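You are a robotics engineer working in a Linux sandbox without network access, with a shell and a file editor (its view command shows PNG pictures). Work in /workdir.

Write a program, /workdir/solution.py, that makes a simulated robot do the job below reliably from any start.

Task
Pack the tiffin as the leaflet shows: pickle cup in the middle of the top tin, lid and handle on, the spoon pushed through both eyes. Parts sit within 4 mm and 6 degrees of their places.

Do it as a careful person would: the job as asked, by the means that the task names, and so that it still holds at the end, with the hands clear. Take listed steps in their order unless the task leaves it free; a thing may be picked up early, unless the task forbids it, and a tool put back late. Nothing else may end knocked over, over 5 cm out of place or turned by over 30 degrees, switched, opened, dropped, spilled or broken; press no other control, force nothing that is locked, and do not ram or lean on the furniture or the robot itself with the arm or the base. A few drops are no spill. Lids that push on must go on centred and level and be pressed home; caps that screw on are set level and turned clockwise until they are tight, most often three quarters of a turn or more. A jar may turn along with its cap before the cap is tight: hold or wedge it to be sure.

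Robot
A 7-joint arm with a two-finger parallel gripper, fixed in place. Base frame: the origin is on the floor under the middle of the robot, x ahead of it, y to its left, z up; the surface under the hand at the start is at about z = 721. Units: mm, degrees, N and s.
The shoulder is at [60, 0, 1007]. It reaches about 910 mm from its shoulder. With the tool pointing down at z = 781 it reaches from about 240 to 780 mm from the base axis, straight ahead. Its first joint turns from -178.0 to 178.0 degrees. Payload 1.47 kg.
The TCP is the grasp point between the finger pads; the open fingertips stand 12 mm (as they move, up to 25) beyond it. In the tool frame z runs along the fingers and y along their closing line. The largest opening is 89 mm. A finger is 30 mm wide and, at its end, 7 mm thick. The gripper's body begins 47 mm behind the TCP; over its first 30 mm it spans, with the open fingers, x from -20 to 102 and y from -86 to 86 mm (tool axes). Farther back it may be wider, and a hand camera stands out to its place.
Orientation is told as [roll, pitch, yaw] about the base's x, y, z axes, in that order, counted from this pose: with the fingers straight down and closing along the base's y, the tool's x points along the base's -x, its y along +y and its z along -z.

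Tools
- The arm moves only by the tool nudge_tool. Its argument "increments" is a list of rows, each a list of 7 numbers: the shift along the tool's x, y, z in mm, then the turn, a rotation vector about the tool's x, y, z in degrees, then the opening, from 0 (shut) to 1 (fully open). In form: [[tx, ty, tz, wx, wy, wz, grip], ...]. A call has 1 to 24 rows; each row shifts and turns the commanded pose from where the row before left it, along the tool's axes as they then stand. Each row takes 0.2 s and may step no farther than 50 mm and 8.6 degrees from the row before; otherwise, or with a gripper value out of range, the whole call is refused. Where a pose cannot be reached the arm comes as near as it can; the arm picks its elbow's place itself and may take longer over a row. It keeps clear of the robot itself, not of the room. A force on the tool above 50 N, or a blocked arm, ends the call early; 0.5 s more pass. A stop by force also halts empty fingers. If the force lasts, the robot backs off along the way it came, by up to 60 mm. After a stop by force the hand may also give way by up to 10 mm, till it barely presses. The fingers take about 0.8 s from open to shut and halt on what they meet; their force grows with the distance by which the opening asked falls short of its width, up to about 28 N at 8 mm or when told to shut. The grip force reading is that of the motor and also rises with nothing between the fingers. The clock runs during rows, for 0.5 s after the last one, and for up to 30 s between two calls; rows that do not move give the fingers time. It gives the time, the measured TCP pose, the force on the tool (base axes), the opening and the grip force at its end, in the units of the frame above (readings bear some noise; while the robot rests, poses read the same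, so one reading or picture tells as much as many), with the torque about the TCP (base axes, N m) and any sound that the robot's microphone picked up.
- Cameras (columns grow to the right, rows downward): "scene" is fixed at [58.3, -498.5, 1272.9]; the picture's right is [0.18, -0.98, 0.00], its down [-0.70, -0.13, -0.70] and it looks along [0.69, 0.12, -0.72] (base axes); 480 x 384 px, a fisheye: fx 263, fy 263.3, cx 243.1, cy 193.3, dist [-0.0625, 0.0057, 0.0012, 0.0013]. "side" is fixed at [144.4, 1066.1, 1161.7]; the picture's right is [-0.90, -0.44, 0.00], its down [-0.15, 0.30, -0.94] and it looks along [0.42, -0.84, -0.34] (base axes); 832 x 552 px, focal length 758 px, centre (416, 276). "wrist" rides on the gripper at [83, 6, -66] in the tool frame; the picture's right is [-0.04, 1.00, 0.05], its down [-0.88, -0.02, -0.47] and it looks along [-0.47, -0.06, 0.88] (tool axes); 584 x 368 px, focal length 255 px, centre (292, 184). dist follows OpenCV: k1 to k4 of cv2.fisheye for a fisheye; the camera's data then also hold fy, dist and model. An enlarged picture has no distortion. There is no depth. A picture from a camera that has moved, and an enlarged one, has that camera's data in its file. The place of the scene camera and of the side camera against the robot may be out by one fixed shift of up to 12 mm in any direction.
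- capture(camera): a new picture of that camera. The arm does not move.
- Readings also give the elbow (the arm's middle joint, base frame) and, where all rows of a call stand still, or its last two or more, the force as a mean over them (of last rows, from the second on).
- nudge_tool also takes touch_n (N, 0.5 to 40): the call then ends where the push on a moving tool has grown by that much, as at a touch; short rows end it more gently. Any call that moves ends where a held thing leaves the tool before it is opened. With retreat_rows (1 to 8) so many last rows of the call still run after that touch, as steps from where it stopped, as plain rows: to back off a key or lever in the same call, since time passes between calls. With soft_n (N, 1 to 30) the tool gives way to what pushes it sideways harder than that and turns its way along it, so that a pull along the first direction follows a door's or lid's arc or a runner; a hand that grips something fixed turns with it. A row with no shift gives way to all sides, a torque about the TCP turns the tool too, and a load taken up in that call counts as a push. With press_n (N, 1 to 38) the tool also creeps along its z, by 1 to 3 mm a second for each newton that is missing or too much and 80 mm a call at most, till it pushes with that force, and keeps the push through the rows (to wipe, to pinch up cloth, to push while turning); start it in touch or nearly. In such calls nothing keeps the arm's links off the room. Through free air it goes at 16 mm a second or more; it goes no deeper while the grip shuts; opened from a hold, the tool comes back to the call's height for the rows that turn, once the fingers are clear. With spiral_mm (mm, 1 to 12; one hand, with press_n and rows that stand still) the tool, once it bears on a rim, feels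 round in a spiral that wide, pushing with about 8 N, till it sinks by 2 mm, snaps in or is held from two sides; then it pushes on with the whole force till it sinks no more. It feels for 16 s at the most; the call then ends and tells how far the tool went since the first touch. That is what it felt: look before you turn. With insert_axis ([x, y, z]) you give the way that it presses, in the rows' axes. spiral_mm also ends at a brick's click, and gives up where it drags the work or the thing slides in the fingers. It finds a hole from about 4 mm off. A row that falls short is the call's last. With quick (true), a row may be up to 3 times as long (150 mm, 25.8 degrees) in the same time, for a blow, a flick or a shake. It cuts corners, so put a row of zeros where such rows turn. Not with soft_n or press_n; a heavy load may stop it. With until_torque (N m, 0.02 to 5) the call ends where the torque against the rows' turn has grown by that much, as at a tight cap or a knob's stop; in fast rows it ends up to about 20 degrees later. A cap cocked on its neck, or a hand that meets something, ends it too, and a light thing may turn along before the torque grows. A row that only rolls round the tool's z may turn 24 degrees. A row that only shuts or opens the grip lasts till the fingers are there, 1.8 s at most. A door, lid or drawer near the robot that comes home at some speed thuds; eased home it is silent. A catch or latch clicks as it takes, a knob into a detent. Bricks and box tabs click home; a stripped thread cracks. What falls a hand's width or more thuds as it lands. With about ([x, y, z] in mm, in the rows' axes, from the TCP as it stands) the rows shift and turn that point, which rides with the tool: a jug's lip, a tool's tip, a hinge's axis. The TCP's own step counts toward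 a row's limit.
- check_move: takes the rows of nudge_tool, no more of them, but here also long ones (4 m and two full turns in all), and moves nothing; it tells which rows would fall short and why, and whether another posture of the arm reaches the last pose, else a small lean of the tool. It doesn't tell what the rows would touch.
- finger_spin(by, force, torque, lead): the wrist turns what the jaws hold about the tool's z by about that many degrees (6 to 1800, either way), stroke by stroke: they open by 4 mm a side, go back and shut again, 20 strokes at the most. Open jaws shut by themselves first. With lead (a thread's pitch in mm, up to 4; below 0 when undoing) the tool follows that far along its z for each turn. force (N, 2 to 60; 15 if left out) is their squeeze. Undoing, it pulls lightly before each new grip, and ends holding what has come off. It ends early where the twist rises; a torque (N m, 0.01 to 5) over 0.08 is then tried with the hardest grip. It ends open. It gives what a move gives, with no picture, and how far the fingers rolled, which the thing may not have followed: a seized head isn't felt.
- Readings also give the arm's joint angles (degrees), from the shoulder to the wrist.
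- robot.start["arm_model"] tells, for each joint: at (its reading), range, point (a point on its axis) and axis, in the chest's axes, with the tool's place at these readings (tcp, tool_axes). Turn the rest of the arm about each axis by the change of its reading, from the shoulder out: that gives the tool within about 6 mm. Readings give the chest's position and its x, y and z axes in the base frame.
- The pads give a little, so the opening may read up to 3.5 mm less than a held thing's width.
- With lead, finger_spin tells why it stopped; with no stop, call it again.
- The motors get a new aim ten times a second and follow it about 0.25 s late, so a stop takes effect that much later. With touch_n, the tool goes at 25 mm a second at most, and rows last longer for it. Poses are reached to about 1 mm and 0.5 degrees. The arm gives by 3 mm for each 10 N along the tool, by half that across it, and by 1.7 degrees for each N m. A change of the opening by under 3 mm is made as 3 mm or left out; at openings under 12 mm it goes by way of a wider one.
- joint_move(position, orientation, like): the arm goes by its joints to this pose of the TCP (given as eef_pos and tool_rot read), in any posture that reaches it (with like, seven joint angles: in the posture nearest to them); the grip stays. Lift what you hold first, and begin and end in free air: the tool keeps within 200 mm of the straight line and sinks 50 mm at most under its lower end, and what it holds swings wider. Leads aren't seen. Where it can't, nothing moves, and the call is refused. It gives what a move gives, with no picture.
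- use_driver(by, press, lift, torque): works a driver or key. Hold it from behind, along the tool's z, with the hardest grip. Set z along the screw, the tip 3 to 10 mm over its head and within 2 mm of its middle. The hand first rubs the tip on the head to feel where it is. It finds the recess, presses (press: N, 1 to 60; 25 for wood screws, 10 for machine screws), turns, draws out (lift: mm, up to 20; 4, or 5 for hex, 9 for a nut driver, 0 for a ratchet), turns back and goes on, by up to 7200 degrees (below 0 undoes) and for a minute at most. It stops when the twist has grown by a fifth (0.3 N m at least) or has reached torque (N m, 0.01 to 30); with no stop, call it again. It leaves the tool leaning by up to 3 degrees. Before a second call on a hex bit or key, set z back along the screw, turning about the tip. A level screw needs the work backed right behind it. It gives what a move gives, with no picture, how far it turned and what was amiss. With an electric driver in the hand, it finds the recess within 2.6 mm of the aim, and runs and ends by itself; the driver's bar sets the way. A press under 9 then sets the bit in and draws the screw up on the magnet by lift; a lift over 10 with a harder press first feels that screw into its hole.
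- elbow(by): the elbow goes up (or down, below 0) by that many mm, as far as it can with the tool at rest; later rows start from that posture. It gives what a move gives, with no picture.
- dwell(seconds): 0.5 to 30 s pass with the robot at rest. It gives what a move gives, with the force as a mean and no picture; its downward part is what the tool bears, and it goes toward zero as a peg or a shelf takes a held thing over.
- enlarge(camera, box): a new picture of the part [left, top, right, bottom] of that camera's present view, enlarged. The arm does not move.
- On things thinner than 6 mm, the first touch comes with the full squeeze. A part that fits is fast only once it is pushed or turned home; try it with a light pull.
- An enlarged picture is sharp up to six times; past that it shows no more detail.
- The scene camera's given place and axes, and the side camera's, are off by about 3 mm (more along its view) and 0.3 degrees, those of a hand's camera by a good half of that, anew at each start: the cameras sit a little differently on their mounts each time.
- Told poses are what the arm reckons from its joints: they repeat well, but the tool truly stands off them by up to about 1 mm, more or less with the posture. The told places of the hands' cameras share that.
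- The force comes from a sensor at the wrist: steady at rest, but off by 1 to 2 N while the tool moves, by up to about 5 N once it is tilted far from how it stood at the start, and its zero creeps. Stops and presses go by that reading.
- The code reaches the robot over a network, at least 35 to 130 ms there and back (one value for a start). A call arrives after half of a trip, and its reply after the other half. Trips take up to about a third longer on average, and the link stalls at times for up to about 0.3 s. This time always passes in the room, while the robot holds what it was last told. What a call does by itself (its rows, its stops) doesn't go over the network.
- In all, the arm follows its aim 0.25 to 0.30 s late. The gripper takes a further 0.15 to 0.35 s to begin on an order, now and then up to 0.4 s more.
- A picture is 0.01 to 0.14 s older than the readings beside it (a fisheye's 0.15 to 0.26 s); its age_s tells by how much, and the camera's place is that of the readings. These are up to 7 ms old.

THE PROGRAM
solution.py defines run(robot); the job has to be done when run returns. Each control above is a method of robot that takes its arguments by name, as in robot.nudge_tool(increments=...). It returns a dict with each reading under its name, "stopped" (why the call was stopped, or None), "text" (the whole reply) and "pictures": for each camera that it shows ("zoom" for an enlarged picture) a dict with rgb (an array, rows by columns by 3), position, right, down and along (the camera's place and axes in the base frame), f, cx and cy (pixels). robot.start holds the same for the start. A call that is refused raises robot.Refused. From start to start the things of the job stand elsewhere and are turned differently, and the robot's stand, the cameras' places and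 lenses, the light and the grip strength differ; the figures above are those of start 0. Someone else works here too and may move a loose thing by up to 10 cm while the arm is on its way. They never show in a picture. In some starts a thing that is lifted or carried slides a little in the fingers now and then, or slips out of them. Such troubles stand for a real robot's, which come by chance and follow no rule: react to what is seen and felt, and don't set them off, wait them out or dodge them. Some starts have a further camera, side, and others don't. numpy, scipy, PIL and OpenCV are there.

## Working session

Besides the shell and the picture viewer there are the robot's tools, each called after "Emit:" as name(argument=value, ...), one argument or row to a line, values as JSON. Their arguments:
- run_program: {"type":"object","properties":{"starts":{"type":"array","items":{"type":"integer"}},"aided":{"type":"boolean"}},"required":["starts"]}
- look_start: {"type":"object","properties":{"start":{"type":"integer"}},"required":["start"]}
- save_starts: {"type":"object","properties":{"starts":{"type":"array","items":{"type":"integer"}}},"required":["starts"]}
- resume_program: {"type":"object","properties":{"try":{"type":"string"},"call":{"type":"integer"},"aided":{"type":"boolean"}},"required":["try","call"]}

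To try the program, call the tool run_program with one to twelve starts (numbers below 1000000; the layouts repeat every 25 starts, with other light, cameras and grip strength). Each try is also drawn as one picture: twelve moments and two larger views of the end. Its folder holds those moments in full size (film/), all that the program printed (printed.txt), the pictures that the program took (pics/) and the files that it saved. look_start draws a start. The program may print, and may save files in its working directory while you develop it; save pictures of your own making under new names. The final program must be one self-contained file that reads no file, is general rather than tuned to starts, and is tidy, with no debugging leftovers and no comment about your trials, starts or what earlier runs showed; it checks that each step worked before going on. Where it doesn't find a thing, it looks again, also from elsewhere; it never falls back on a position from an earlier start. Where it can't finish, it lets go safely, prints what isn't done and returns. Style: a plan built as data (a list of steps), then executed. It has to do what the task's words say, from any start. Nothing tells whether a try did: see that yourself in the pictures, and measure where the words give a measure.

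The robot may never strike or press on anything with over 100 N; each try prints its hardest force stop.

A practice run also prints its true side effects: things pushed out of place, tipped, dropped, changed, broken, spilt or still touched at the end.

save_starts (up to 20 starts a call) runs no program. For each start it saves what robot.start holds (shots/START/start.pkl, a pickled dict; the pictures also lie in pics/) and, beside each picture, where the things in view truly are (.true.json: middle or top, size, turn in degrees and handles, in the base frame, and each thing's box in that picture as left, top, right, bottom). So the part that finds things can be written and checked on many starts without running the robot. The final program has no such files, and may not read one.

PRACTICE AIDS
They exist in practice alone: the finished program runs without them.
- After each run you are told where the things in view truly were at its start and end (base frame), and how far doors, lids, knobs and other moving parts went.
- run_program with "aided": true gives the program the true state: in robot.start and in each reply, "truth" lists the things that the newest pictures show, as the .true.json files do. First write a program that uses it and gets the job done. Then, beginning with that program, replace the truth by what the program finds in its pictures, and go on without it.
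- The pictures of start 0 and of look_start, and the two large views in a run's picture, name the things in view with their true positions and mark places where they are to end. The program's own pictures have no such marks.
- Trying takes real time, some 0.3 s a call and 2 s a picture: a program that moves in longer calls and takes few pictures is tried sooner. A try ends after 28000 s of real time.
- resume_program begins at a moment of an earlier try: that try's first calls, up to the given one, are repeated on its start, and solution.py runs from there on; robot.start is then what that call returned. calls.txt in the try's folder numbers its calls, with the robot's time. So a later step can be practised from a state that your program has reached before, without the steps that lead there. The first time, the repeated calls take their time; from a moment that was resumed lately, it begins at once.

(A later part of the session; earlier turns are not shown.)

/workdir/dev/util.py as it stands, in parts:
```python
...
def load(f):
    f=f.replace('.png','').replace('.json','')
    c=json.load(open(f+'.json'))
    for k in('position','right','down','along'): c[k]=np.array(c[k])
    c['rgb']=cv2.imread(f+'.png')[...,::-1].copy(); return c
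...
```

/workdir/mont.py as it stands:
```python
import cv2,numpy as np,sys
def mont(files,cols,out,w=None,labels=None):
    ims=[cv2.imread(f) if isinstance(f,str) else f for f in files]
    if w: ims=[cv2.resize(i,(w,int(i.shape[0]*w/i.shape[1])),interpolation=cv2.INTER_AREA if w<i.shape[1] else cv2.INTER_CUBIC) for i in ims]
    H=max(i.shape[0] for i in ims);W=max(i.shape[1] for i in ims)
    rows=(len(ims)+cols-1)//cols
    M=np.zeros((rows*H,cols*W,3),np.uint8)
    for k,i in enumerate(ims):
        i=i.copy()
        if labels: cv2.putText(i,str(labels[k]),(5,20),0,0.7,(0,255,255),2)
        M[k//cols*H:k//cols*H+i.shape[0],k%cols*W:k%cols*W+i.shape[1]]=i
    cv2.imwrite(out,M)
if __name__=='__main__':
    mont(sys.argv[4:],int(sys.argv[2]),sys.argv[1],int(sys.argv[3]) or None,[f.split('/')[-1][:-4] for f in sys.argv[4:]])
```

View /workdir/runs/060_start419/film.png

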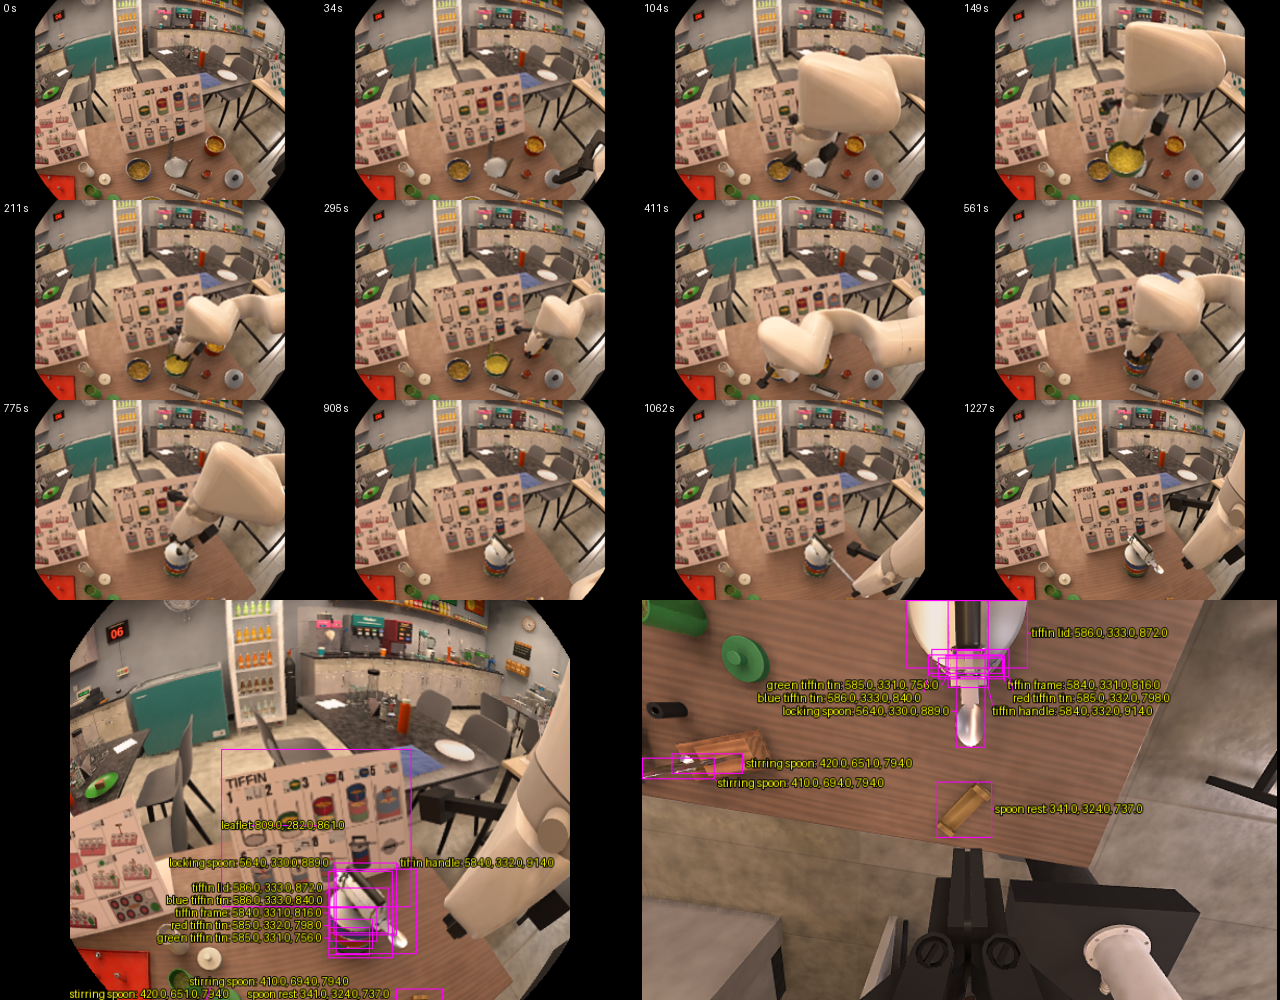

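```bash
cd /workdir && cat src/g_spoon.py
```

```text
    # -------------------------------- the spoon

    def lay_out(self, step):
        """Lift the spoon by its blade and lay it on the bare table, where the fingers can get at its shoulder."""
        world = self.world
        if not world.held:
            middle = [*(MAP_AXIS[cells].mean() for cells in world.area.nonzero()), world.table]
            self.overview = self.overlook(middle, -14) + self.overlook(middle, 14)
            self.pick("spoon", GRIPS["spoon"])
        terrain = Terrain(world.heights())
        self.put_aside(lambda pose: terrain.cost(pose @ SPOON_GRIP.hand(6), SPOON_GRIP.gape))

    def thread(self, step):
        """Take the spoon by its shoulder and slide it through both eyes, as far as the fingers can go."""
        world = self.world
        pose, terrain = world.poses["spoon"], Terrain(world.heights(but="spoon"))
        if not world.held and pose[2, 3] > world.table + 50:
            if tilt_of(pose) < 5:
                return self.confirm_spoon()
            self.draw_out()
        if world.held or tilt_of(pose) > 4 or terrain.cost(pose @ SPOON_GRIP.hand(6), SPOON_GRIP.gape) > 2 * CRAMPED:
            self.lay_out(step)
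        self.measure_frame(step)
        self.pick("spoon", [SPOON_GRIP], half_turns=(0,))
        bowl, tip = carry(world.poses["spoon"], [(-40, 0, 0), (BLADE, 0, 0)])[:, 2]
        if bowl < min(tip, world.table + 4):
            self.turn_over()
            raise Trouble("the spoon lay on its face")
        self.slide_in(self.best_side())
        self.confirm_spoon()

    def eyes(self):
        """The spoon's two possible places, as it lies in the eyes."""
        lie = shift(-POST_FACE, 0, EYE_Z - 1)
        return [self.world.poses["frame"] @ spin @ lie for spin in turns_of("frame")]

    def way_to_go(self, spoon):
        """How far a pose of the spoon is from the nearer of its places, and that place."""
        return cheapest([(length((eye - spoon)[:3, 3]), eye) for eye in self.eyes()])

    def best_side(self):
        """The held spoon's goal, in the middle of the eyes and on the side where the hand has more room."""
        world, options = self.world, []
        terrain = Terrain(world.heights(but="frame"))
        for eye in self.eyes():
            home = eye @ shift(z=1 + BLADE_THICKNESS / 2)
            hands = [home @ shift(x) @ inverse(world.hold) for x in (-BLADE - 16, -70, 0)]
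            options.append((max(terrain.cost(hand, SPOON_GRIP.gape) for hand in hands), home))
        log('thread', [round(float(o[0])) if o[0] < 1e9 else -1 for o in options])
        return cheapest(options)[1]

    def slide_in(self, home):
        arm, world = self.arm, self.world
        self.convey(home @ shift(-BLADE - 16, 0, 35))
        self.gauge_tip(home)
        for x, careful in ((-BLADE + 12, 30), (-26, 2), (-11, 30)):
            short, push = self.advance(home @ shift(x), home[:3, 0], 0.9, 0, careful=careful, stride=1.5, fine=True)
            if push is not None and short > 2:
                raise Trouble("the spoon catches on its way through the eyes")
        world.poses["spoon"], world.held = upright(arm.pose @ world.hold), None
        arm.line(shift(z=-1.5) @ arm.aim)
        arm.jaws(40)
        arm.line(shift(*-70 * home[:3, 0]) @ arm.aim, step=10)

    def draw_back(self):
        """Move the held spoon along its length till its tip is clear of the frame."""
        spoon = self.arm.aim @ self.world.hold
        way = max(0.0, BLADE + 16 - self.way_to_go(spoon)[0])
        self.arm.line(within_reach(shift(*-way * spoon[:3, 0]) @ self.arm.aim), step=6)

    def gauge_tip(self, home):
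        """Rest the spoon's tip on the nearer post for a moment, to learn how high it is."""
        arm, world = self.arm, self.world
        lever = BLADE - 9
        on_post = home @ shift(-lever, 0, POST_TOP + BLADE_THICKNESS / 2 - EYE_Z)
        self.check_hold()
        short, push = self.advance(on_post, -UP, 0.45, beyond=18, careful=50, stride=1.0, fine=True)
        if push is None:
            raise Trouble("the spoon's tip does not meet the post")
        world.hold = world.hold @ turn(y=np.degrees(short / lever))
        arm.line(shift(z=6) @ arm.aim, step=8)
        self.draw_back()

    def push_home(self, step):
        """Push the spoon by its bowl till its shoulder is seen to lie against the post."""
        arm, world = self.arm, self.world
        self.thread(step)
        for _ in range(4):
            spoon = upright(world.poses["spoon"])
            gap = difference(spoon, self.way_to_go(spoon)[1])[0]
            if gap < 1.8:
                return
            hand = spoon @ shift(-HEAD - 8, 0, -2) @ SPOON_GRIP.hand(6)
            behind = shift(*-9 * spoon[:3, 0]) @ hand
            self.travel(behind)
            arm.jaws(0)
            if arm.feel(behind, 1.8, careful=12, stride=2) is not None:
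                raise Trouble("the fingers do not get down behind the spoon")
            arm.feel(shift(*(gap + 2) * spoon[:3, 0]) @ hand, 1.0, careful=200, fine=True)
            moved = max(0.0, (arm.pose - hand)[:3, 3] @ spoon[:3, 0])
            log('  push', moved, gap)
            world.poses["spoon"] = spoon @ shift(min(gap, moved))
            arm.line(behind, step=10)
            self.confirm_spoon()
        raise Trouble("the spoon does not go home")

    def confirm_spoon(self):
        """See that the spoon lies in the line of the eyes, with its tip in the farther one."""
        world = self.world
        self.rise()
        self.locate_posts(self.from_both_sides("frame"))
        views = self.from_both_sides("spoon")
        pose, share = refit("spoon", SPOON_HEAD, world.poses["spoon"], views, world.solids(self.arm.pose, "spoon"))
        off = difference(self.way_to_go(pose)[1], pose)
        log_fit('confirm', self, "spoon", pose, share, views, off)
        if share < SPOON_HEAD.proof or abs(off[1:]).max() > 5:
            self.find_spoon()
            raise Trouble("the spoon does not lie in both eyes")
        world.poses["spoon"] = pose

    # -------------------------------- when things go wrong

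    def recover(self, step):
        """After a trouble: if the held thing has left the fingers, find out where it is."""
        arm, world, name = self.arm, self.world, self.world.held
        arm.rest(arm.pose)
        if name == "spoon" and self.holding:
            self.draw_back()
        if name and not self.holding:
            log('LOST', name, arm.opening, (arm.pose @ world.hold)[:3, 3])
            world.poses[name], world.held = upright(arm.pose @ world.hold), None
            arm.jaws(self.grip.gape)
            if name == "spoon":
                self.find_spoon()
            else:
                self.seek(name, world.poses[name][:3, 3], step.height)

    def find_spoon(self):
        """Look for the spoon in the nearer eye, where it may hang at any depth and droop; then on the table."""
        world, last = self.world, self.world.poses["spoon"]
        gap, eye = self.way_to_go(last)
        if gap < BLADE + 5:
            self.travel(eye @ shift(-70) @ SPOON_GRIP.hand(6))
            views = self.from_both_sides("spoon", eye @ turn(y=-20) @ shift(-100), margin=50)
            solids = world.solids(self.arm.pose, "spoon")
            guesses = [eye @ turn(y=-droop) @ shift(-out) for droop in range(0, 61, 6) for out in range(0, 121, 8)]
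            pose, share = max((refit("spoon", SPOON_HEAD, guess, views, solids) for guess in guesses),
                              key=lambda result: result[1])
            log_fit('  HANGS', self, "spoon", pose, share, views, difference(eye, pose))
            if share > SPOON_HEAD.proof + 0.1:
                world.poses["spoon"] = pose
                return
        self.seek("spoon", last[:3, 3])

    def draw_out(self):
        """Take the spoon that hangs in one eye and draw it out along its length."""
        spoon, terrain = self.world.poses["spoon"], Terrain(self.world.heights(but="spoon"))
        hands = [spoon @ HANGING_GRIP.hand(*way) for way in product(HANGING_GRIP.leans, (0, 180))]
        _, hand = cheapest([(terrain.cost(hand, HANGING_GRIP.gape), hand) for hand in hands])
        log('draw out', _, to_polar(hand))
        self.travel(hand)
        self.arm.jaws(HANGING_GRIP.gape)
        try:
            self.take("spoon", HANGING_GRIP, hand, lift=0)
        except Trouble:
            self.find_spoon()
            raise
        self.draw_back()

    def turn_over(self):
        """Lay the held spoon where there is room, stand it on the end of its bowl and let it tip onto its back."""
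        arm, world = self.arm, self.world
        terrain = Terrain(world.heights())

        def upending(pose, hand):
            return [pose @ shift(BLADE - (HEAD + BLADE) * max(0.0, toward(angle)[0]), 0, 4 * toward(angle)[0])
                    @ turn(y=-angle) @ shift(HEAD) @ hand for angle in range(0, 106, 15)]

        def effort(pose):
            hands = upending(pose, TIP_GRIP.hand(*TIP_GRIP.leans, 180))
            afterwards = pose @ shift(BLADE - HEAD) @ turn(z=180) @ SPOON_GRIP.hand(6)
            return max(terrain.cost(hand, SPOON_GRIP.gape) for hand in hands + [afterwards])

        self.put_aside(effort)
        self.pick("spoon", [TIP_GRIP], half_turns=(180,))
        arm.through(upending(world.poses["spoon"], inverse(world.hold))[1:], step=6)
        arm.jaws(40)
        world.held = None
        self.seek("spoon", world.poses["spoon"][:3, 3])

    def stand_up(self, name="toppled handle"):
        """Right the handle: press on the upper edge of its plate, draw that away from the bar and down."""
        arm, world = self.arm, self.world
        terrain = Terrain(world.heights(but=name))

        def stroke(pose, hand):
            return [shift(*pose[:3, :3] @ point) @ hand for point in RIGHTING_STROKE]

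        def best_hand(pose):
            hands = [pose @ shift(0, 2, 30 + fingertip(0)) @ turn(z=angle) @ DOWN for angle in (-90, 90)]
            options = [(max(terrain.cost(way, 0) for way in stroke(pose, hand)), hand) for hand in hands]
            return min(options, key=lambda option: option[0])

        if not world.held and best_hand(world.poses[name])[0] > CRAMPED:
            self.pick(name, GRIPS[name])
        if world.held:
            self.put_aside(lambda pose: best_hand(pose)[0])
        _, hand = cheapest([best_hand(world.poses[name])])
        log('stand up', _)
        self.travel(hand)
        arm.jaws(0)
        if arm.feel(shift(z=-9) @ hand, 7, careful=15) is not None and arm.pose[2, 3] < hand[2, 3] + 5:
            arm.through(stroke(world.poses[name], arm.aim), step=1.5)
        with suppress(Trouble):
            self.seek(name, hand[:3, 3])
        if name in world.poses:
            raise Trouble("the handle does not stand up")

    def withdraw(self, step):
        """Put down whatever is still held and take the hand well clear."""
        if self.world.held:
            self.put_aside()
        self.rise(room=80)
```

```bash
cd /workdir && cat src/b_arm.py; cat src/h_plan.py
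```

```text
# ---------------------------------------------------------------- arm

SHOULDER = np.array([60.0, 0.0, 1007.0])
UPPER_ARM, FOREARM = 297.7, 351.2
WRIST_BACK, WRIST_ASIDE = 247.0, 76.0   # the wrist joint, behind the TCP and off the tool's axis
FULL_STRETCH = 644.0                    # from the shoulder to the wrist joint
SENSOR_BACK = 155.0                     # the force sensor, behind the TCP
FULL_OPENING = 88.8
DOWN = turn(y=180)                      # the tool's axes with the fingers straight down


def wrist_of(pose):
    """The wrist joint, and the direction from it to the tool's axis, with the elbow up."""
    axis = pose[:3, 2]
    behind = pose[:3, 3] - WRIST_BACK * axis
    away = behind - SHOULDER
    outward = unit(away - (away @ axis) * axis)
    return behind - WRIST_ASIDE * outward, outward


def spin_of(pose):
    """The last joint's angle: 0 with the camera on the side away from the robot."""
    outward = wrist_of(pose)[1]
    return -heading(outward @ pose[:3, :3])


def stretch_of(pose):
    return length(wrist_of(pose)[0] - SHOULDER)


def strain(pose):
    """How awkward a pose is for the arm."""
    stretch, spin = stretch_of(pose), abs(spin_of(pose))
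    if not 200 < stretch < FULL_STRETCH or spin > 163:
        return np.inf
    return 0.3 * max(0, stretch - 620, 280 - stretch) + 0.01 * spin + 0.1 * max(0, spin - 130) + 0.3 * tilt_of(pose)


def within_reach(pose):
    """The pose, drawn toward the robot as far as is needed to reach it."""
    for _ in range(100):
        if stretch_of(pose) > FULL_STRETCH:
            pose = shift(*-3 * toward(heading(pose[:3, 3] - SHOULDER))) @ pose
    return pose


def forearm_points(pose):
    """Points on the underside and the flanks of the wrist and the forearm."""
    wrist = wrist_of(pose)[0]
    stretch, back = length(SHOULDER - wrist), unit(SHOULDER - wrist)
    bend = np.arccos(np.clip((stretch ** 2 + FOREARM ** 2 - UPPER_ARM ** 2) / (2 * stretch * FOREARM), -1, 1))
    aside = unit(np.cross(back, UP))
    along = np.cos(bend) * back + np.sin(bend) * np.cross(aside, back)
    spine = np.r_[np.linspace(carry(pose, -WRIST_BACK * UP), wrist, 8), np.linspace(wrist, wrist + 250 * along, 25)]
    angles = np.linspace(-1.6, 1.6, 15)
    return np.vstack([spine + 52 * (np.sin(angle) * aside - np.cos(angle) * UP) for angle in angles])


def to_polar(pose):
    """Bearing, radius, height, spin and lean: moves that are straight in these suit the joints."""
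    offset = pose[:3, 3] - SHOULDER
    bearing = heading(offset)
    local = turn(z=-bearing) @ pose
    axis = np.cross(-UP, local[:3, 2])
    lean = unit(axis) * np.degrees(np.arcsin(min(1.0, length(axis))))
    spin = -heading((turn(*-lean) @ local)[:3, 0])
    return np.array([bearing, length(offset[:2]), pose[2, 3], spin, lean[0], lean[1]])


def from_polar(polar):
    bearing, radius, height, spin, lean_x, lean_y = polar
    return (shift(*SHOULDER[:2]) @ turn(z=bearing) @ shift(radius, 0, height)
            @ turn(lean_x, lean_y) @ turn(z=180 - spin) @ DOWN)


class Arm:
    """Moves to absolute poses, on top of the robot's relative rows."""

    def __init__(self, robot):
        self.robot = robot
        self.note(robot.start)
        self.aim = self.pose
        self.grip = min(1.0, self.opening / FULL_OPENING)

    def note(self, reply):
        self.reply = reply
        self.pose = shift(*reply["eef_pos"])
        self.pose[:3, :3] = Rotation.from_euler("xyz", reply["tool_rot"], degrees=True).as_matrix() @ DOWN[:3, :3]
        self.opening = reply["opening"]

    def follow(self, poses, **options):
        """Go through poses, a row each. False if a touch that was asked for ended the move."""
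        for first in range(0, len(poses), 24):
            chain = [self.aim] + poses[first:first + 24]
            rows = [[*difference(a, b).round(4).tolist(), self.grip] for a, b in zip(chain, chain[1:])]
            self.note(self.robot.nudge_tool(increments=rows, **options))
            self.aim = chain[-1]
            stop = self.reply["stopped"]
            if stop or "out of reach" in self.reply["text"]:
                self.aim = self.pose
                if not stop:
                    raise OutOfReach("the arm falls short of its aim")
                if "as was asked" not in stop:
                    raise Trouble(stop)
                return False
        return True

    def through(self, goals, step, **options):
        """Move straight from goal to goal, by step mm a row at most."""
        poses = []
        for start, goal in zip([self.aim] + goals, goals):
            delta = difference(start, goal)
            rows = int(max(length(delta[:3]) / step, length(delta[3:]) / 8)) + 1
            poses += [nudged(start, delta * (k + 1) / rows) for k in range(rows)]
        return self.follow(poses + goals[-1:], **options)

    def line(self, goal, step=20.0, **options):
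        return self.through([goal], step, **options)

    def way(self, goal, step=35.0):
        """Poses that lead round the robot, easing in and out, without passing the last joint's end."""
        start, end = to_polar(self.aim), to_polar(goal)
        joint = self.reply["joint angles"][6]
        start[3] = joint + wrap(start[3] - joint)
        for rows in range(2, 200):
            shares = np.interp(np.arange(rows + 1) / rows, [0, 0.15, 0.85, 1], [0, 0.09, 0.91, 1])
            poses = [from_polar(start + (end - start) * share) for share in shares]
            deltas = [difference(a, b) for a, b in zip(poses, poses[1:])]
            if all(length(delta[:3]) < step and length(delta[3:]) < 7.5 for delta in deltas):
                break
        return poses[1:] + [goal]

    def rest(self, pose=None, fine=False):
        """Stand still, after a small step to pose if one is given; gives the force on the tool.

        With fine it gives the torque on the wrist sensor instead, over the lever of the TCP: that
        tells of any push that bends the hand aside, and the arm's moves do not upset it.
        """
        self.follow([self.aim if pose is None else pose] * 4)
        reply = self.reply
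        if fine:
            return np.divide(reply["moment"], SENSOR_BACK / 1000) + np.cross(self.pose[:3, 2], reply["contact_force"])
        return np.array(reply.get("mean force", reply["contact_force"]))

    def feel(self, goal, limit, careful=8.0, stride=1.2, fine=False):
        """Go straight from free air to goal, unless a push of limit N is met: gives that push, else None.

        The force is only exact at rest, so the last careful mm, and what follows any hint of a
        touch, are taken in strides with a rest after each. A stride also makes up for the arm's drift.
        """
        back = difference(goal, self.aim)
        whole = left = length(back[:3])
        zero, push, strides = self.rest(fine=fine), np.zeros(3), 0
        while left > 0:
            if length(push) < 0.4:
                self.aim = shift(*0.25 * (self.pose - self.aim)[:3, 3]) @ self.aim
            if strides <= 0 and left > careful + stride:
                if not self.line(nudged(goal, back * careful / whole), step=4, touch_n=max(limit, 2.0)):
                    strides = 3 + limit / stride
                left = round(length(difference(goal, self.aim)[:3]), 3)
                continue
            strides, left = strides - 1, max(0.0, left - stride)
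            push = self.rest(nudged(goal, back * left / whole), fine) - zero
            log('      stride', left, (self.pose - self.aim)[:3, 3], push)
            if length(push) > limit:
                return push
        return None

    def jaws(self, opening):
        self.grip = float(np.clip(opening / FULL_OPENING, 0, 1))
        self.rest()

    @property
    def wound(self):
        """Whether the upper arm has twisted far out of the plain posture."""
        return abs(self.reply["joint angles"][2]) > 50

    def unwind(self, goal):
        """Go by the joints into the plain elbow-up posture: roughly first, which tells how the joints must bend."""
        angles = Rotation.from_matrix((goal @ DOWN)[:3, :3]).as_euler("xyz", degrees=True).tolist()
        like = np.array([to_polar(goal)[0], 0, 0, 90, 0, 90, spin_of(goal)])
        for _ in range(2):
            self.note(self.robot.joint_move(position=goal[:3, 3].tolist(), orientation=angles, like=like.tolist()))
            like[1::2] = self.reply["joint angles"][1::2]
        self.aim = goal if length(difference(self.pose, goal)) < 3 else self.pose


# ---------------------------------------------------------------- the plan


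@dataclass(frozen=True)
class Step:
    text: str
    skill: object
    thing: str = ""
    height: float = 0.0     # where the thing's origin ends, over the table
    slack: float = 1.8      # how far above that it may come to bear
    lean: float = 45.0      # how far the hand may lean as it seats the thing
    press: bool = False


PLAN = [
    Step("find the parts", Packer.survey),
    Step("measure the frame", Packer.measure_frame),
    Step("green tin into the frame", Packer.stack, "green tin", 4),
    Step("red tin onto the green one", Packer.stack, "red tin", 46),
    Step("blue tin onto the red one", Packer.stack, "blue tin", 88),
    Step("pickle cup into the middle of the blue tin", Packer.stack, "cup", 100, slack=4, lean=10),
    Step("lid on, pressed home", Packer.stack, "lid", 130, slack=4.5, press=True),
    Step("handle over both posts", Packer.stack, "handle", 157, slack=6),
    Step("spoon off its rest", Packer.lay_out),
    Step("spoon through both eyes", Packer.thread),
    Step("spoon pushed home", Packer.push_home),
]
LAST_STEP = Step("hand clear", Packer.withdraw)
ATTEMPTS = 12


def carry_out(packer, step):
    """Try a step till it has worked. False if it does not."""
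    for attempt in range(ATTEMPTS):
        try:
            log('STEP', step.text)
            packer.recover(step)
            step.skill(packer, step)
            return True
        except Exception as trouble:    # whatever goes wrong, the hand has to let go and get clear in the end
            log('TROUBLE', trouble, '' if isinstance(trouble, Trouble) else 'CRASH ' + traceback.format_exc())
            print(f"{step.text}, attempt {attempt + 1}: {trouble}")
    return False


def run(robot):
    packer, to_do = Packer(robot), list(PLAN)
    while to_do and carry_out(packer, to_do[0]):
        to_do.pop(0)
    if not carry_out(packer, LAST_STEP):
        to_do.append(LAST_STEP)
    print("Not done: " + "; ".join(step.text for step in to_do) if to_do else "The tiffin is packed.")
```

```bash
cd /workdir && awk '$2>820 && $2<1070' runs/060_start419/calls.txt | awk '{printf "%s:%s:%s ", $1,$2,substr($4,1,5)}'; echo; cat dev/log.py | head -60; cat dev/restore.py; ls dev
```

```text
634:821.5:nudge 635:823.1:nudge 636:823.1:enlar 637:823.2:enlar 638:823.3:enlar 639:825.3:nudge 640:825.4:enlar 641:825.5:enlar 642:825.5:enlar 643:827.1:nudge 644:828.7:nudge 645:829.9:nudge 646:832.0:nudge 647:832.1:enlar 648:832.1:enlar 649:832.2:enlar 650:832.3:enlar 651:834.9:nudge 652:835.0:enlar 653:835.1:enlar 654:835.2:enlar 655:835.2:enlar 656:837.7:nudge 657:839.5:nudge 658:839.6:enlar 659:839.6:enlar 660:839.7:enlar 661:839.8:enlar 662:841.5:nudge 663:841.5:enlar 664:841.6:enlar 665:843.6:nudge 666:843.7:enlar 667:843.8:enlar 668:845.4:nudge 669:846.9:nudge 670:852.3:nudge 671:857.7:nudge 672:859.9:nudge 673:860.0:enlar 674:860.0:enlar 675:861.1:nudge 676:862.5:nudge 677:864.0:nudge 678:865.5:nudge 679:866.9:nudge 680:868.3:nudge 681:869.9:nudge 682:870.9:nudge 683:872.6:nudge 684:874.0:nudge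 685:878.2:nudge 686:881.5:nudge 687:881.5:enlar 688:881.6:enlar 689:881.7:enlar 690:881.7:enlar 691:884.4:nudge 692:884.5:enlar 693:884.5:enlar 694:884.6:enlar 695:884.7:enlar 696:887.1:nudge 697:889.0:nudge 698:889.0:enlar 699:889.1:enlar 700:889.1:enlar 701:889.2:enlar 702:891.5:nudge 703:891.6:enlar 704:891.7:enlar 705:893.7:nudge 706:893.8:enlar 707:893.8:enlar 708:896.2:nudge 709:897.7:nudge 710:903.1:nudge 711:908.5:nudge 712:910.7:nudge 713:910.8:enlar 714:910.8:enlar 715:911.9:nudge 716:913.3:nudge 717:914.7:nudge 718:916.1:nudge 719:917.5:nudge 720:919.0:nudge 721:920.4:nudge 722:921.8:nudge 723:923.2:nudge 724:924.6:nudge 725:926.6:nudge 726:928.2:nudge 727:934.1:nudge 728:939.5:nudge 729:940.3:nudge 730:941.3:nudge 731:942.7:nudge 732:946.4:nudge 733:947.8:nudge 734:949.2:nudge 735:950.6:nudge 736:952.0:nudge 737:953.4:nudge 738:954.8:nudge 739:956.2:nudge 740:957.6:nudge 741:959.1:nudge 742:960.5:nudge 743:961.9:nudge 744:963.4:nudge 745:964.4:nudge 746:966.2:nudge 747:967.6:nudge 748:969.0:nudge 749:973.1:nudge 750:975.3:nudge 751:977.0:nudge 752:977.0:enlar 753:977.1:enlar 754:977.2:enlar 755:979.2:nudge 756:979.4:enlar 757:979.5:enlar 758:979.5:enlar 759:981.2:nudge 760:983.5:nudge 761:985.4:nudge 762:985.4:enlar 763:985.5:enlar 764:985.6:enlar 765:985.7:enlar 766:987.4:nudge 767:987.5:enlar 768:987.5:enlar 769:989.6:nudge 770:989.8:enlar 771:989.9:enlar 772:991.5:nudge 773:993.0:nudge 774:998.4:nudge 775:1003.8:nudge 776:1006.2:nudge 777:1006.3:enlar 778:1006.4:enlar 779:1007.4:nudge 780:1008.8:nudge 781:1010.1:nudge 782:1011.5:nudge 783:1012.9:nudge 784:1014.3:nudge 785:1015.7:nudge 786:1017.2:nudge 787:1018.6:nudge 788:1020.0:nudge 789:1021.0:nudge 790:1022.8:nudge 791:1024.6:nudge 792:1024.7:enlar 793:1024.8:enlar 794:1030.3:nudge 795:1033.2:nudge 796:1033.2:enlar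 797:1033.3:enlar 798:1035.4:nudge 799:1036.8:nudge 800:1038.2:nudge 801:1039.6:nudge 802:1041.0:nudge 803:1042.4:nudge 804:1043.8:nudge 805:1045.2:nudge 806:1046.7:nudge 807:1048.1:nudge 808:1049.5:nudge 809:1050.9:nudge 810:1052.3:nudge 811:1053.8:nudge 812:1055.2:nudge 813:1056.6:nudge 814:1058.0:nudge 815:1059.4:nudge 816:1060.8:nudge 817:1062.2:nudge 818:1063.7:nudge 819:1065.1:nudge 820:1066.5:nudge 821:1067.9:nudge 822:1069.3:nudge 


import pickle, time, traceback
np.set_printoptions(precision=2,suppress=True,linewidth=200)
NAME={'green tin':'green tiffin tin','red tin':'red tiffin tin','blue tin':'blue tiffin tin','lid':'tiffin lid','frame':'tiffin frame','cup':'pickle cup','handle':'tiffin handle','spoon':'locking spoon','toppled handle':'tiffin handle'}
TR={}; ST=dict(calls=0,t=0,n=0); LOG=open('log.txt','w'); FITS=open('fits.pkl','wb')
def log(*a):
    if a[0]=='STEP' and 'P' in ST:
        P=ST['P']; pickle.dump(({k:(v.astype(np.float16) if k in('clutter','area') else v) for k,v in vars(P.world).items() if k not in('clutter','area')},P.camera.correction,P.grip and vars(P.grip)),open(f"state{ST['calls']}.pkl",'wb'))
    print(f"[{ST['calls']} {ST['t']:.0f}s]",*[round(float(v),2) if isinstance(v,(float,np.floating)) else v for v in a],file=LOG,flush=True)
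def true_pose(n):
    t=TR[NAME[n]]
    if n=='spoon': return shift(*t['centre'])@turn(z=t['yaw']+180)@turn(y=-t['tilt'])@shift(-34.5,0,2.6)
    return shift(*t['centre'])@shift(z=-t['size'][2]/2)@turn(z=t['yaw'])
def err(n,p):
    if NAME[n] not in TR: return ''
    q=true_pose(n); return f"err {(p-q)[:3,3].round(1)} {wrap(heading(p[:3,0])-heading(q[:3,0]),SHAPES[n].period or .001):.1f} tilt {TR[NAME[n]]['tilt']}"
def log_world(P):
    ST['P']=P; np.savez_compressed('maps.npz',clutter=P.world.clutter,area=P.world.area)
    for n,p in P.world.poses.items(): log('  found',n,p[:3,3],err(n,p))
    h=P.world.heights()[400:840,280:840]; im=cv2.applyColorMap(((h-P.world.table)/300*255).clip(0,255).astype(np.uint8),cv2.COLORMAP_TURBO); im[h==0]=0; cv2.imwrite('map.png',im[::-1,::-1])
def log_busy(b): cv2.imwrite('busy.png',(b[400:840,280:840][::-1,::-1]*200).clip(0,255).astype(np.uint8))
def log_fit(tag,P,n,pose,share,views,d):
    ims=[]
    for v in views:
        im=v.rgb[...,::-1].copy(); pr=Probe(P.world.shape(n),inverse(v.pose)@pose,v,1.0,P.world.solids(v.hand,n))
        if len(pr.points):
            for p,h in zip(pr.pixels,pr.hits(GLARE)): cv2.circle(im,tuple(int(x) for x in np.rint(p*16)),18,(0,255,0) if h>.5 else (255,0,255),-1,cv2.LINE_AA,4)
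        ims.append(im)
    f=''
    if ims:
        while len(ims)>3 and len(ims)%3: ims.append(ims[0]*0)
        H=max(i.shape[0] for i in ims); W=max(i.shape[1] for i in ims); ims=[cv2.copyMakeBorder(i,0,H-i.shape[0],0,W-i.shape[1],0) for i in ims]
        ST['n']+=1; f=f"f{ST['n']:02d}.jpg"; cv2.imwrite(f,np.vstack([np.hstack(ims[k:k+3]) for k in range(0,len(ims),3)]))
    log(tag,n,share,d,err(n,pose),f)
    if views: pickle.dump(dict(tag=tag.strip(),name=n,pose=pose,share=share,f=f,truth=TR.get(NAME[n]),grip=P.grip and P.grip.point,solids=P.world.solids(views[-1].hand,n),views=[{**{k:x for k,x in vars(v).items() if k not in('rgb','tones')},'jpg':cv2.imencode('.jpg',v.rgb,[1,97,7,0x111111])[1]} for v in views]),FITS); FITS.flush()
class Spy:
    def __init__(s,r): s.r=r; s.start=r.start; s.Refused=r.Refused
    def __getattr__(s,k):
        def call(**kw):
            ST['calls']+=1; r=getattr(s.r,k)(**kw); ST['t']=r.get('time',ST['t']); TR.update({t['name']:t for t in r.get('truth',[])})
            for l in r['text'].split('\n'):
                if 'sound' in l or 'heard' in l: log('SOUND',l)
            if 'out of reach' in r['text']: log('REACH',r['text'][:600].replace('\n',' | '),r.get('joint angles'))
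            return r
        return call
_run=run
def run(robot):
    t0=time.process_time()
    try: _run(Spy(robot))
    except Exception: log('CRASH',traceback.format_exc()); print('CRASH')
    pickle.dump(TR,open('TR.pkl','wb'))
    log('END cpu',time.process_time()-t0,'MB',resource.getrusage(resource.RUSAGE_SELF).ru_maxrss//1024)
import resource
_log_world=log_world
def log_world(P): log('  peak MB',resource.getrusage(resource.RUSAGE_SELF).ru_maxrss//1024); _log_world(P)

def restore(robot,d,n):
    P=Packer(robot); ST['P']=P; d='/workdir/runs/'+d
    v,P.camera.correction,g=pickle.load(open(f'{d}/state{n}.pkl','rb')); vars(P.world).update(v); vars(P.world).update(np.load(d+'/maps.npz'))
    return P
def go(P,robot,k):
    for step in PLAN[k:]+[LAST_STEP]:
        print(step.text,carry_out(P,step))
base.py
dbg.py
e1.py
e2.py
ed.py
final.py
final_v2.py
lib.py
log.py
r1.py
r10.py
r11.py
r12.py
r13.py
r14.py
r2.py
r9.py
restore.py
t1.py
t10.py
t11.py
t12.py
t13.py
t14.py
t15.py
t16.py
t17.py
t18.py
t19.py
t2.py
t20.py
t21.py
t3.py
t4.py
t5.py
t6.py
t7.py
t8.py
t9.py
util.py
```

```bash
cd /workdir && grep -n "def take" -A48 src/f_skills.py; grep -n "def pick" -A40 src/f_skills.py; grep -n "^GRIPS\|^SPOON_GRIP\|^TIP_GRIP\|^class Grip" -A14 src/*.py | cut -c1-190 | head -80
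```

```text
344:    def take(self, name, grip, hand, lift=20):
345-        """Go down to the pose hand, grip the thing and lift it a little."""
346-        arm, world = self.arm, self.world
347-        hand = shift(z=max(0.0, world.table - 1 - self.outline(hand)[:, 2].min())) @ hand
348-        self.failed.append(hand)
349-        arm.line(within_reach(shift(z=arm.aim[2, 3] - hand[2, 3]) @ hand))
350-        if arm.feel(hand, 1.6) is not None:
351-            arm.line(shift(z=0.4) @ arm.pose)
352-        log('  take: short by', arm.pose[2, 3] - hand[2, 3])
353-        if arm.pose[2, 3] - hand[2, 3] > grip.spare:
354-            raise Trouble(f"the fingers do not get down beside the {name}")
355-        arm.jaws(grip.squeeze)
356-        log('  take: opening', arm.opening, arm.reply['grasp_force'])
357-        self.grip = grip
358-        if not self.holding:
359-            arm.jaws(grip.gape)
360-            raise Trouble(f"the fingers did not close on the {name}")
361-        self.failed.pop()
362-        world.held, world.hold = name, inverse(arm.pose) @ world.poses[name]
363-        arm.line(within_reach(shift(z=lift) @ arm.aim), step=5)
364-        if not self.check_hold():
365-            self.set_down(world.poses[name])
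366-            raise Trouble(f"the {name} has slid in the fingers")
367-
368-    def advance(self, goal, way, limit, beyond=7.0, **options):
369-        """Bring the held thing to goal along way, by feel; gives how far short it stops, and the push met."""
370-        arm, hand = self.arm, goal @ inverse(self.world.hold)
371-        arm.line(shift(*way * ((arm.aim - hand)[:3, 3] @ way)) @ hand, step=5)
372-        push = arm.feel(shift(*way * beyond) @ hand, limit, **options)
373-        log('  advance', push, (arm.pose - hand)[:3, 3])
374-        return (hand - arm.pose)[:3, 3] @ way, push
375-
376-    def ease_in(self, goal, slack, limit, **options):
377-        """Lower the held thing to within slack of goal; where it catches, back off and try a little aside."""
378-        offset, guesses = np.zeros(2), iter(WIGGLES)
379-        for tries in range(len(WIGGLES)):
380-            short, push = self.advance(shift(*offset) @ goal, -UP, limit, **options)
381-            if push is None or short < slack * (1 + 0.1 * tries):
382-                return
383-            self.arm.line(shift(z=4) @ self.arm.pose, step=3)
384-            if self.check_hold():
385-                guided = length(push[:2]) > 0.25 * length(push)
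386-                offset = offset + unit(push[:2]) if guided else self.world.poses["frame"][:2, :2] @ next(guesses)
387-        raise Trouble(f"the {self.world.held} does not go into its place")
388-
389-    def release(self):
390-        arm, world, name = self.arm, self.world, self.world.held
391-        arm.line(shift(z=-0.8) @ arm.pose)
392-        world.poses[name], world.held = arm.pose @ world.hold, None
314:    def pick(self, name, grips, half_turns=(0, 180), later=lambda hand: 0.0):
315-        """Take a thing up; later tells what a hand pose in the thing's axes will cost afterwards."""
316-        arm, world = self.arm, self.world
317-        for _ in range(4):
318-            terrain, options = Terrain(world.heights(but=name, hollow=world.in_frame(name))), []
319-            for grip, half_turn in product(grips, half_turns):
320-                for local in (grip.hand(lean, half_turn) for lean in grip.leans):
321-                    extra = later(local) + grip.cost
322-                    for spin in turns_of(name):
323-                        hand = world.poses[name] @ spin @ local
324-                        repeats = sum(length(difference(hand, old)[:k]) < 12 for old in self.failed for k in (3, 6))
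325-                        options.append((terrain.cost(hand, grip.gape) + extra + 20 * repeats, grip, spin, local))
326-            _, grip, spin, local = cheapest(options)
327-            world.poses[name] = world.poses[name] @ spin
328-            log('pick', name, 'cost', _, grip.point, to_polar(world.poses[name] @ local), stretch_of(world.poses[name] @ local))
329-            self.travel(world.poses[name] @ local)
330-            arm.jaws(grip.gape)
331-            hover = arm.aim
332-            if not self.glance() or arm.aim is not hover:
333-                continue
334-            views = self.from_both_sides(name) if name == "spoon" else self.close_ups(name, world.poses[name])
335-            if not self.track(name, views):
336-                continue
337-            if arm.feel(within_reach(grip.clear(name) @ world.poses[name] @ local), 3, careful=0) is not None:
338-                self.failed.append(world.poses[name] @ local)
339-                raise Trouble(f"something is in the way to the {name}")
340-            if self.track(name, self.close_ups(name, world.poses[name])):
341-                return self.take(name, grip, world.poses[name] @ local)
342-        raise Trouble(f"the {name} does not stay in one place")
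343-
344-    def take(self, name, grip, hand, lift=20):
345-        """Go down to the pose hand, grip the thing and lift it a little."""
346-        arm, world = self.arm, self.world
347-        hand = shift(z=max(0.0, world.table - 1 - self.outline(hand)[:, 2].min())) @ hand
348-        self.failed.append(hand)
349-        arm.line(within_reach(shift(z=arm.aim[2, 3] - hand[2, 3]) @ hand))
350-        if arm.feel(hand, 1.6) is not None:
351-            arm.line(shift(z=0.4) @ arm.pose)
352-        log('  take: short by', arm.pose[2, 3] - hand[2, 3])
353-        if arm.pose[2, 3] - hand[2, 3] > grip.spare:
354-            raise Trouble(f"the fingers do not get down beside the {name}")
src/f_skills.py:7:class Grip:
src/f_skills.py-8-    point: tuple            # where the pads bear, in the thing's axes
src/f_skills.py-9-    depth: float            # how far below that the fingertips go
src/f_skills.py-10-    width: float            # the opening that it reads when held
src/f_skills.py-11-    gape: float             # the opening to come and go with
src/f_skills.py-12-    leans: tuple = LEANS    # of the hand, about its closing line
src/f_skills.py-13-    play: tuple = (0.5, 0.5, 1, 0.3, 0.3, 0)    # how the thing may shift and turn in it; empty if that can't be seen
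src/f_skills.py-14-    squeeze: float = 0.0    # the opening to ask for
src/f_skills.py-15-    spare: float = 5.5      # how much of the depth it can do without
src/f_skills.py-16-    drops: tuple = (3, 9, 15)           # how far down to look for a thing that has slid in it
src/f_skills.py-17-    cost: float = 0.0       # how much worse it is than the thing's best grip
src/f_skills.py-18-
src/f_skills.py-19-    def hand(self, lean, half_turn=0):
src/f_skills.py-20-        """The hand's pose in the thing's axes; a leaning finger is raised for its lower corner."""
src/f_skills.py-21-        beyond = (self.depth - 10 * abs(np.sin(np.radians(lean)))) / np.cos(np.radians(lean))
--
src/f_skills.py:32:GRIPS = {**{name: [Grip((0, TIN_RADIUS - 2.5, 45), depth, 5.0, 26)] for name, depth in zip(TINS, (15.5, 17.5, 20))},
src/f_skills.py-33-         "cup": [Grip((0, 0, 20), 15, 38.3, 56, squeeze=34)],
src/f_skills.py-34-         "lid": [Grip((0, 0, 20), 8.5, 25.5, 46)],
src/f_skills.py-35-         "handle": [BAR_GRIP, BAR_END_GRIP],
src/f_skills.py-36-         "toppled handle": [Grip((0, 48, 7.5), 6, 15.5, 34, play=()), Grip((0, 2, 25), 14, 4.0, 26, play=(), cost=2)],
src/f_skills.py-37-         "spoon": [Grip((x, 0, 0), 8, 6.8, 17, (0, 10, -10, 20, -20), play=(), spare=5, cost=2 * rank)
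src/f_skills.py-38-                   for rank, x in enumerate((24, 100, 50, 76))]}
src/f_skills.py:39:SPOON_GRIP = Grip((-7, 0, 0), 6.5, 14.8, 28, (6, 12, 18), play=(1, 2, 0, 0, 0, 2), drops=())
src/f_skills.py-40-HANGING_GRIP = Grip((-9, 0, 0), 9, 14.8, 32, (0, 12, -12, 24, -24), play=())
src/f_skills.py:41:TIP_GRIP = Grip((100, 0, 0), 8, 6.8, 17, (45,), play=(), spare=5)
src/f_skills.py-42-SPOON_FLAT = shift(z=5.2) @ turn(y=1.3)     # how the spoon lies on a table
src/f_skills.py-43-CRAMPED = 30.0                              # a cost from which on a thing is better put down and gripped anew
src/f_skills.py-44-
src/f_skills.py-45-
src/f_skills.py-46-def turns_of(name):
src/f_skills.py-47-    """The turns about its axis that make no difference to a thing."""
src/f_skills.py-48-    return [turn(z=angle) for angle in np.arange(0, 360, SHAPES[name].period or 10)]
src/f_skills.py-49-
src/f_skills.py-50-
src/f_skills.py-51-def cheapest(options):
src/f_skills.py-52-    """The option, a tuple that begins with its cost, that costs least."""
src/f_skills.py-53-    best = min(options, key=lambda option: option[0])
src/f_skills.py-54-    if best[0] == np.inf:
src/f_skills.py-55-        raise OutOfReach("it is out of the arm's reach")
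```

```bash
cd /workdir && ls runs/060_start419/film; for f in runs/060_start419/pics/7[0-9][0-9]_zoom.json; do python3 -c "
import json,sys
d=json.load(open('$f')); print('$f'[-13:], d.get('time'), d['position'])"; done | head -50; cat runs/060_start419/pics/819_zoom.json
```

```text
00_0s.png
01_34s.png
02_104s.png
03_149s.png
04_211s.png
05_295s.png
06_411s.png
07_561s.png
08_775s.png
09_908s.png
10_1062s.png
11_1227s.png
701_zoom.json None [418.9, 416.2, 1157.8]
702_zoom.json None [418.9, 416.1, 1157.9]
703_zoom.json None [418.5, 415.2, 1158.1]
704_zoom.json None [418.3, 415.1, 1158.3]
707_zoom.json None [323.4, 405.7, 1063.9]
708_zoom.json None [323.4, 405.7, 1063.9]
709_zoom.json None [323.4, 405.6, 1063.9]
710_zoom.json None [323.4, 405.6, 1063.9]
712_zoom.json None [266.5, 368.5, 1063.6]
713_zoom.json None [266.5, 368.5, 1063.6]
715_zoom.json None [386.1, 375.9, 1063.9]
716_zoom.json None [386.0, 375.9, 1063.9]
723_zoom.json None [323.4, 407.6, 844.4]
724_zoom.json None [323.4, 407.5, 844.4]
737_zoom.json None [570.6, 199.3, 1157.6]
738_zoom.json None [570.6, 199.3, 1157.5]
739_zoom.json None [570.6, 199.3, 1157.5]
740_zoom.json None [570.6, 199.4, 1157.4]
742_zoom.json None [417.8, 417.1, 1157.7]
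743_zoom.json None [417.8, 417.0, 1157.7]
744_zoom.json None [417.9, 416.9, 1157.7]
745_zoom.json None [417.9, 416.9, 1157.7]
748_zoom.json None [319.7, 481.8, 1064.0]
749_zoom.json None [319.7, 481.8, 1064.0]
750_zoom.json None [319.7, 481.8, 1064.0]
751_zoom.json None [319.7, 481.8, 1064.0]
753_zoom.json None [265.8, 368.3, 1063.6]
754_zoom.json None [265.8, 368.3, 1063.6]
756_zoom.json None [386.5, 375.1, 1062.9]
757_zoom.json None [386.4, 375.2, 1062.9]
764_zoom.json None [311.1, 491.8, 838.8]
765_zoom.json None [311.1, 491.8, 838.8]
{"position": [565.8, 211.1, 1065.7], "right": [-0.5113, -0.8584, -0.039], "down": [-0.799, 0.4582, 0.3894], "along": [-0.3165, 0.2303, -0.9202], "f": 1144.4, "cx": 48.3, "cy": 386.7, "age_s": 0.127}
```

```bash
cd /workdir && P=runs/060_start419/pics; python3 mont.py /tmp/m.png 4 400 $P/707_zoom.png $P/712_zoom.png $P/715_zoom.png $P/723_zoom.png $P/748_zoom.png $P/753_zoom.png $P/756_zoom.png $P/764_zoom.png
cat > /tmp/probe.py <<'EOF'
def run(robot):
    s=robot.start
    print(s['text'][:900])
    for t in s.get('truth',[]):
        if 'spoon' in t['name']: print(t)
    robot.enlarge(camera='wrist',box=[192,130,392,330])
EOF
cp /tmp/probe.py solution.py
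```

```text
(no output)
```

View /tmp/m.png

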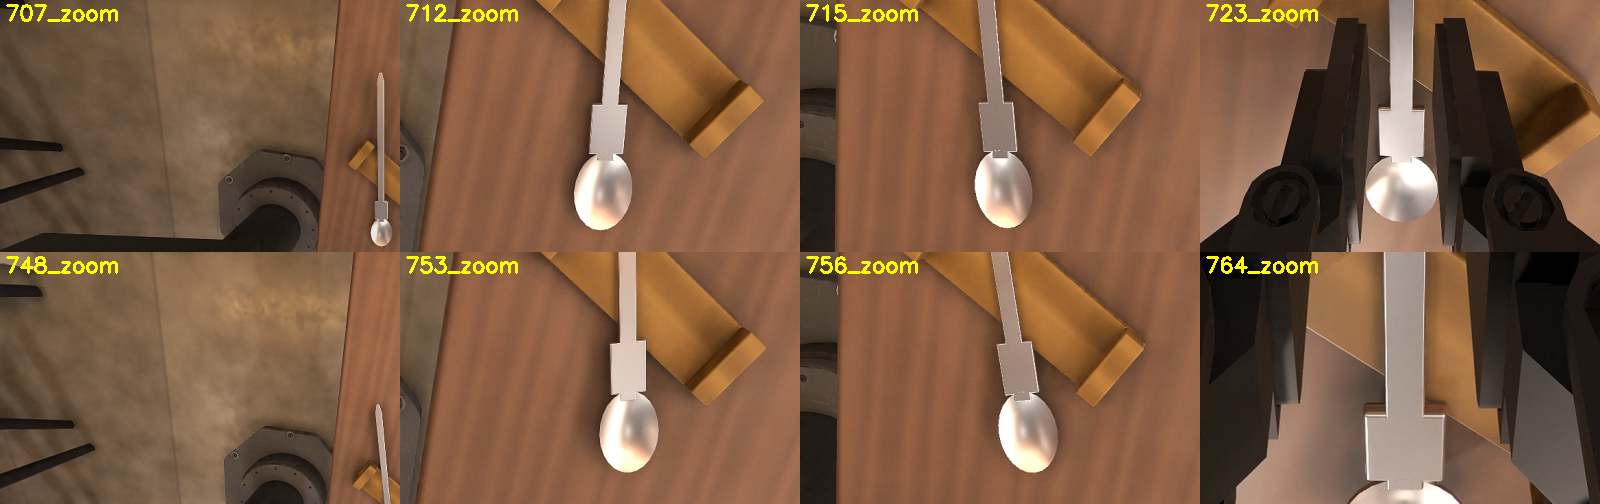

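Emit:
resume_program(
  try="060_start419",
  call=681,
  aided=true,
)

```text
start 419: the program ran to its end; ended at 870 s after 1 calls; force stops 0; side effects: tiffin rest is still touched; picture: runs/061_start419/film.png
truly, at the start (base frame, mm): tiffin frame middle [585.0, 331.0, 816.0], turned 5.0 degrees; green tiffin tin middle [457.0, 506.0, 752.0], turned -49.0 degrees; red tiffin tin middle [573.0, 123.0, 752.0], turned -155.0 degrees; blue tiffin tin middle [633.0, 481.0, 752.0], turned -13.0 degrees; pickle cup middle [481.0, 243.0, 741.0], turned -66.0 degrees; tiffin lid middle [377.0, 146.0, 742.0], turned 101.0 degrees; tiffin handle middle [466.0, 360.0, 757.0], turned -146.0 degrees; locking spoon middle [328.0, 334.0, 735.0], turned -87.0 degrees; spoon rest middle [341.0, 323.0, 737.0], turned -38.0 degrees; stirring spoon middle [420.0, 651.0, 794.0], turned -77.0 degrees; stirring spoon middle [410.0, 694.0, 794.0], turned -77.0 degrees
truly, at the end (base frame, mm): tiffin frame middle [584.0, 331.0, 816.0], turned 4.0 degrees; green tiffin tin middle [585.0, 331.0, 756.0], turned -86.0 degrees; red tiffin tin middle [585.0, 332.0, 798.0], turned -146.0 degrees; blue tiffin tin middle [586.0, 333.0, 840.0], turned -99.0 degrees; pickle cup middle [585.0, 333.0, 841.0], turned 49.0 degrees; tiffin lid middle [586.0, 333.0, 872.0], turned 104.0 degrees; tiffin handle middle [584.0, 332.0, 914.0], turned -176.0 degrees; locking spoon middle [328.0, 334.0, 735.0], turned -87.0 degrees; spoon rest middle [341.0, 323.0, 737.0], turned -38.0 degrees; stirring spoon middle [420.0, 651.0, 794.0], turned -77.0 degrees; spoon block middle [408.0, 702.0, 746.0], turned -77.0 degrees; green pot lid middle [546.0, 634.0, 742.0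], turned 15.0 degrees; stirring spoon middle [410.0, 694.0, 794.0], turned -77.0 degrees; carrier handle middle [398.0, 747.0, 805.0], turned 13.0 degrees
time: 869.9
eef_pos: [327.6, 323.7, 760.1]
tool_rot: [1.6, 3.5, -86.7]
contact_force: [0.1, -0.6, 3.2]
mean force: [-0.11, -0.48, 3.06]
moment: [0.01, -0.01, 0.0]
opening: 16.8
grasp_force: 0.5
joint angles: [67.3, 13.4, -15.7, 142.5, 12.8, 21.4, -53.0]
elbow: [118.0, 101.9, 1280.0]
joints allow a turn about the tool's z of: [260.0, -180.0]
chest position: [-0.1, -0.0, 1006.8]
chest axes: [[1.0, 0.0, 0.0], [0.0, 1.0, 0.0001], [0.0, -0.0001, 1.0]]
{'name': 'locking spoon', 'centre': [328.0, 334.0, 735.0], 'size': [184.0, 24.0, 6.0], 'yaw': -87.0, 'tilt': 4, 'foot_top_z': [727.0, 743.0]}
{'name': 'spoon rest', 'centre': [341.0, 323.0, 737.0], 'size': [100.0, 32.0, 18.0], 'yaw': -38.0, 'tilt': 0, 'foot_top_z': [728.0, 746.0]}
{'name': 'stirring spoon', 'centre': [420.0, 651.0, 794.0], 'size': [24.0, 8.0, 120.0], 'yaw': -77.0, 'tilt': 0, 'foot_top_z': [734.0, 854.0]}
{'name': 'spoon block', 'centre': [408.0, 702.0, 746.0], 'size': [140.0, 60.0, 36.0], 'yaw': -77.0, 'tilt': 0, 'foot_top_z': [728.0, 764.0]}
{'name': 'stirring spoon', 'centre': [410.0, 694.0, 794.0], 'size': [24.0, 8.0, 120.0], 'yaw': -77.0, 'tilt': 0, 'foot_top_z': [734.0, 854.0]}
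```

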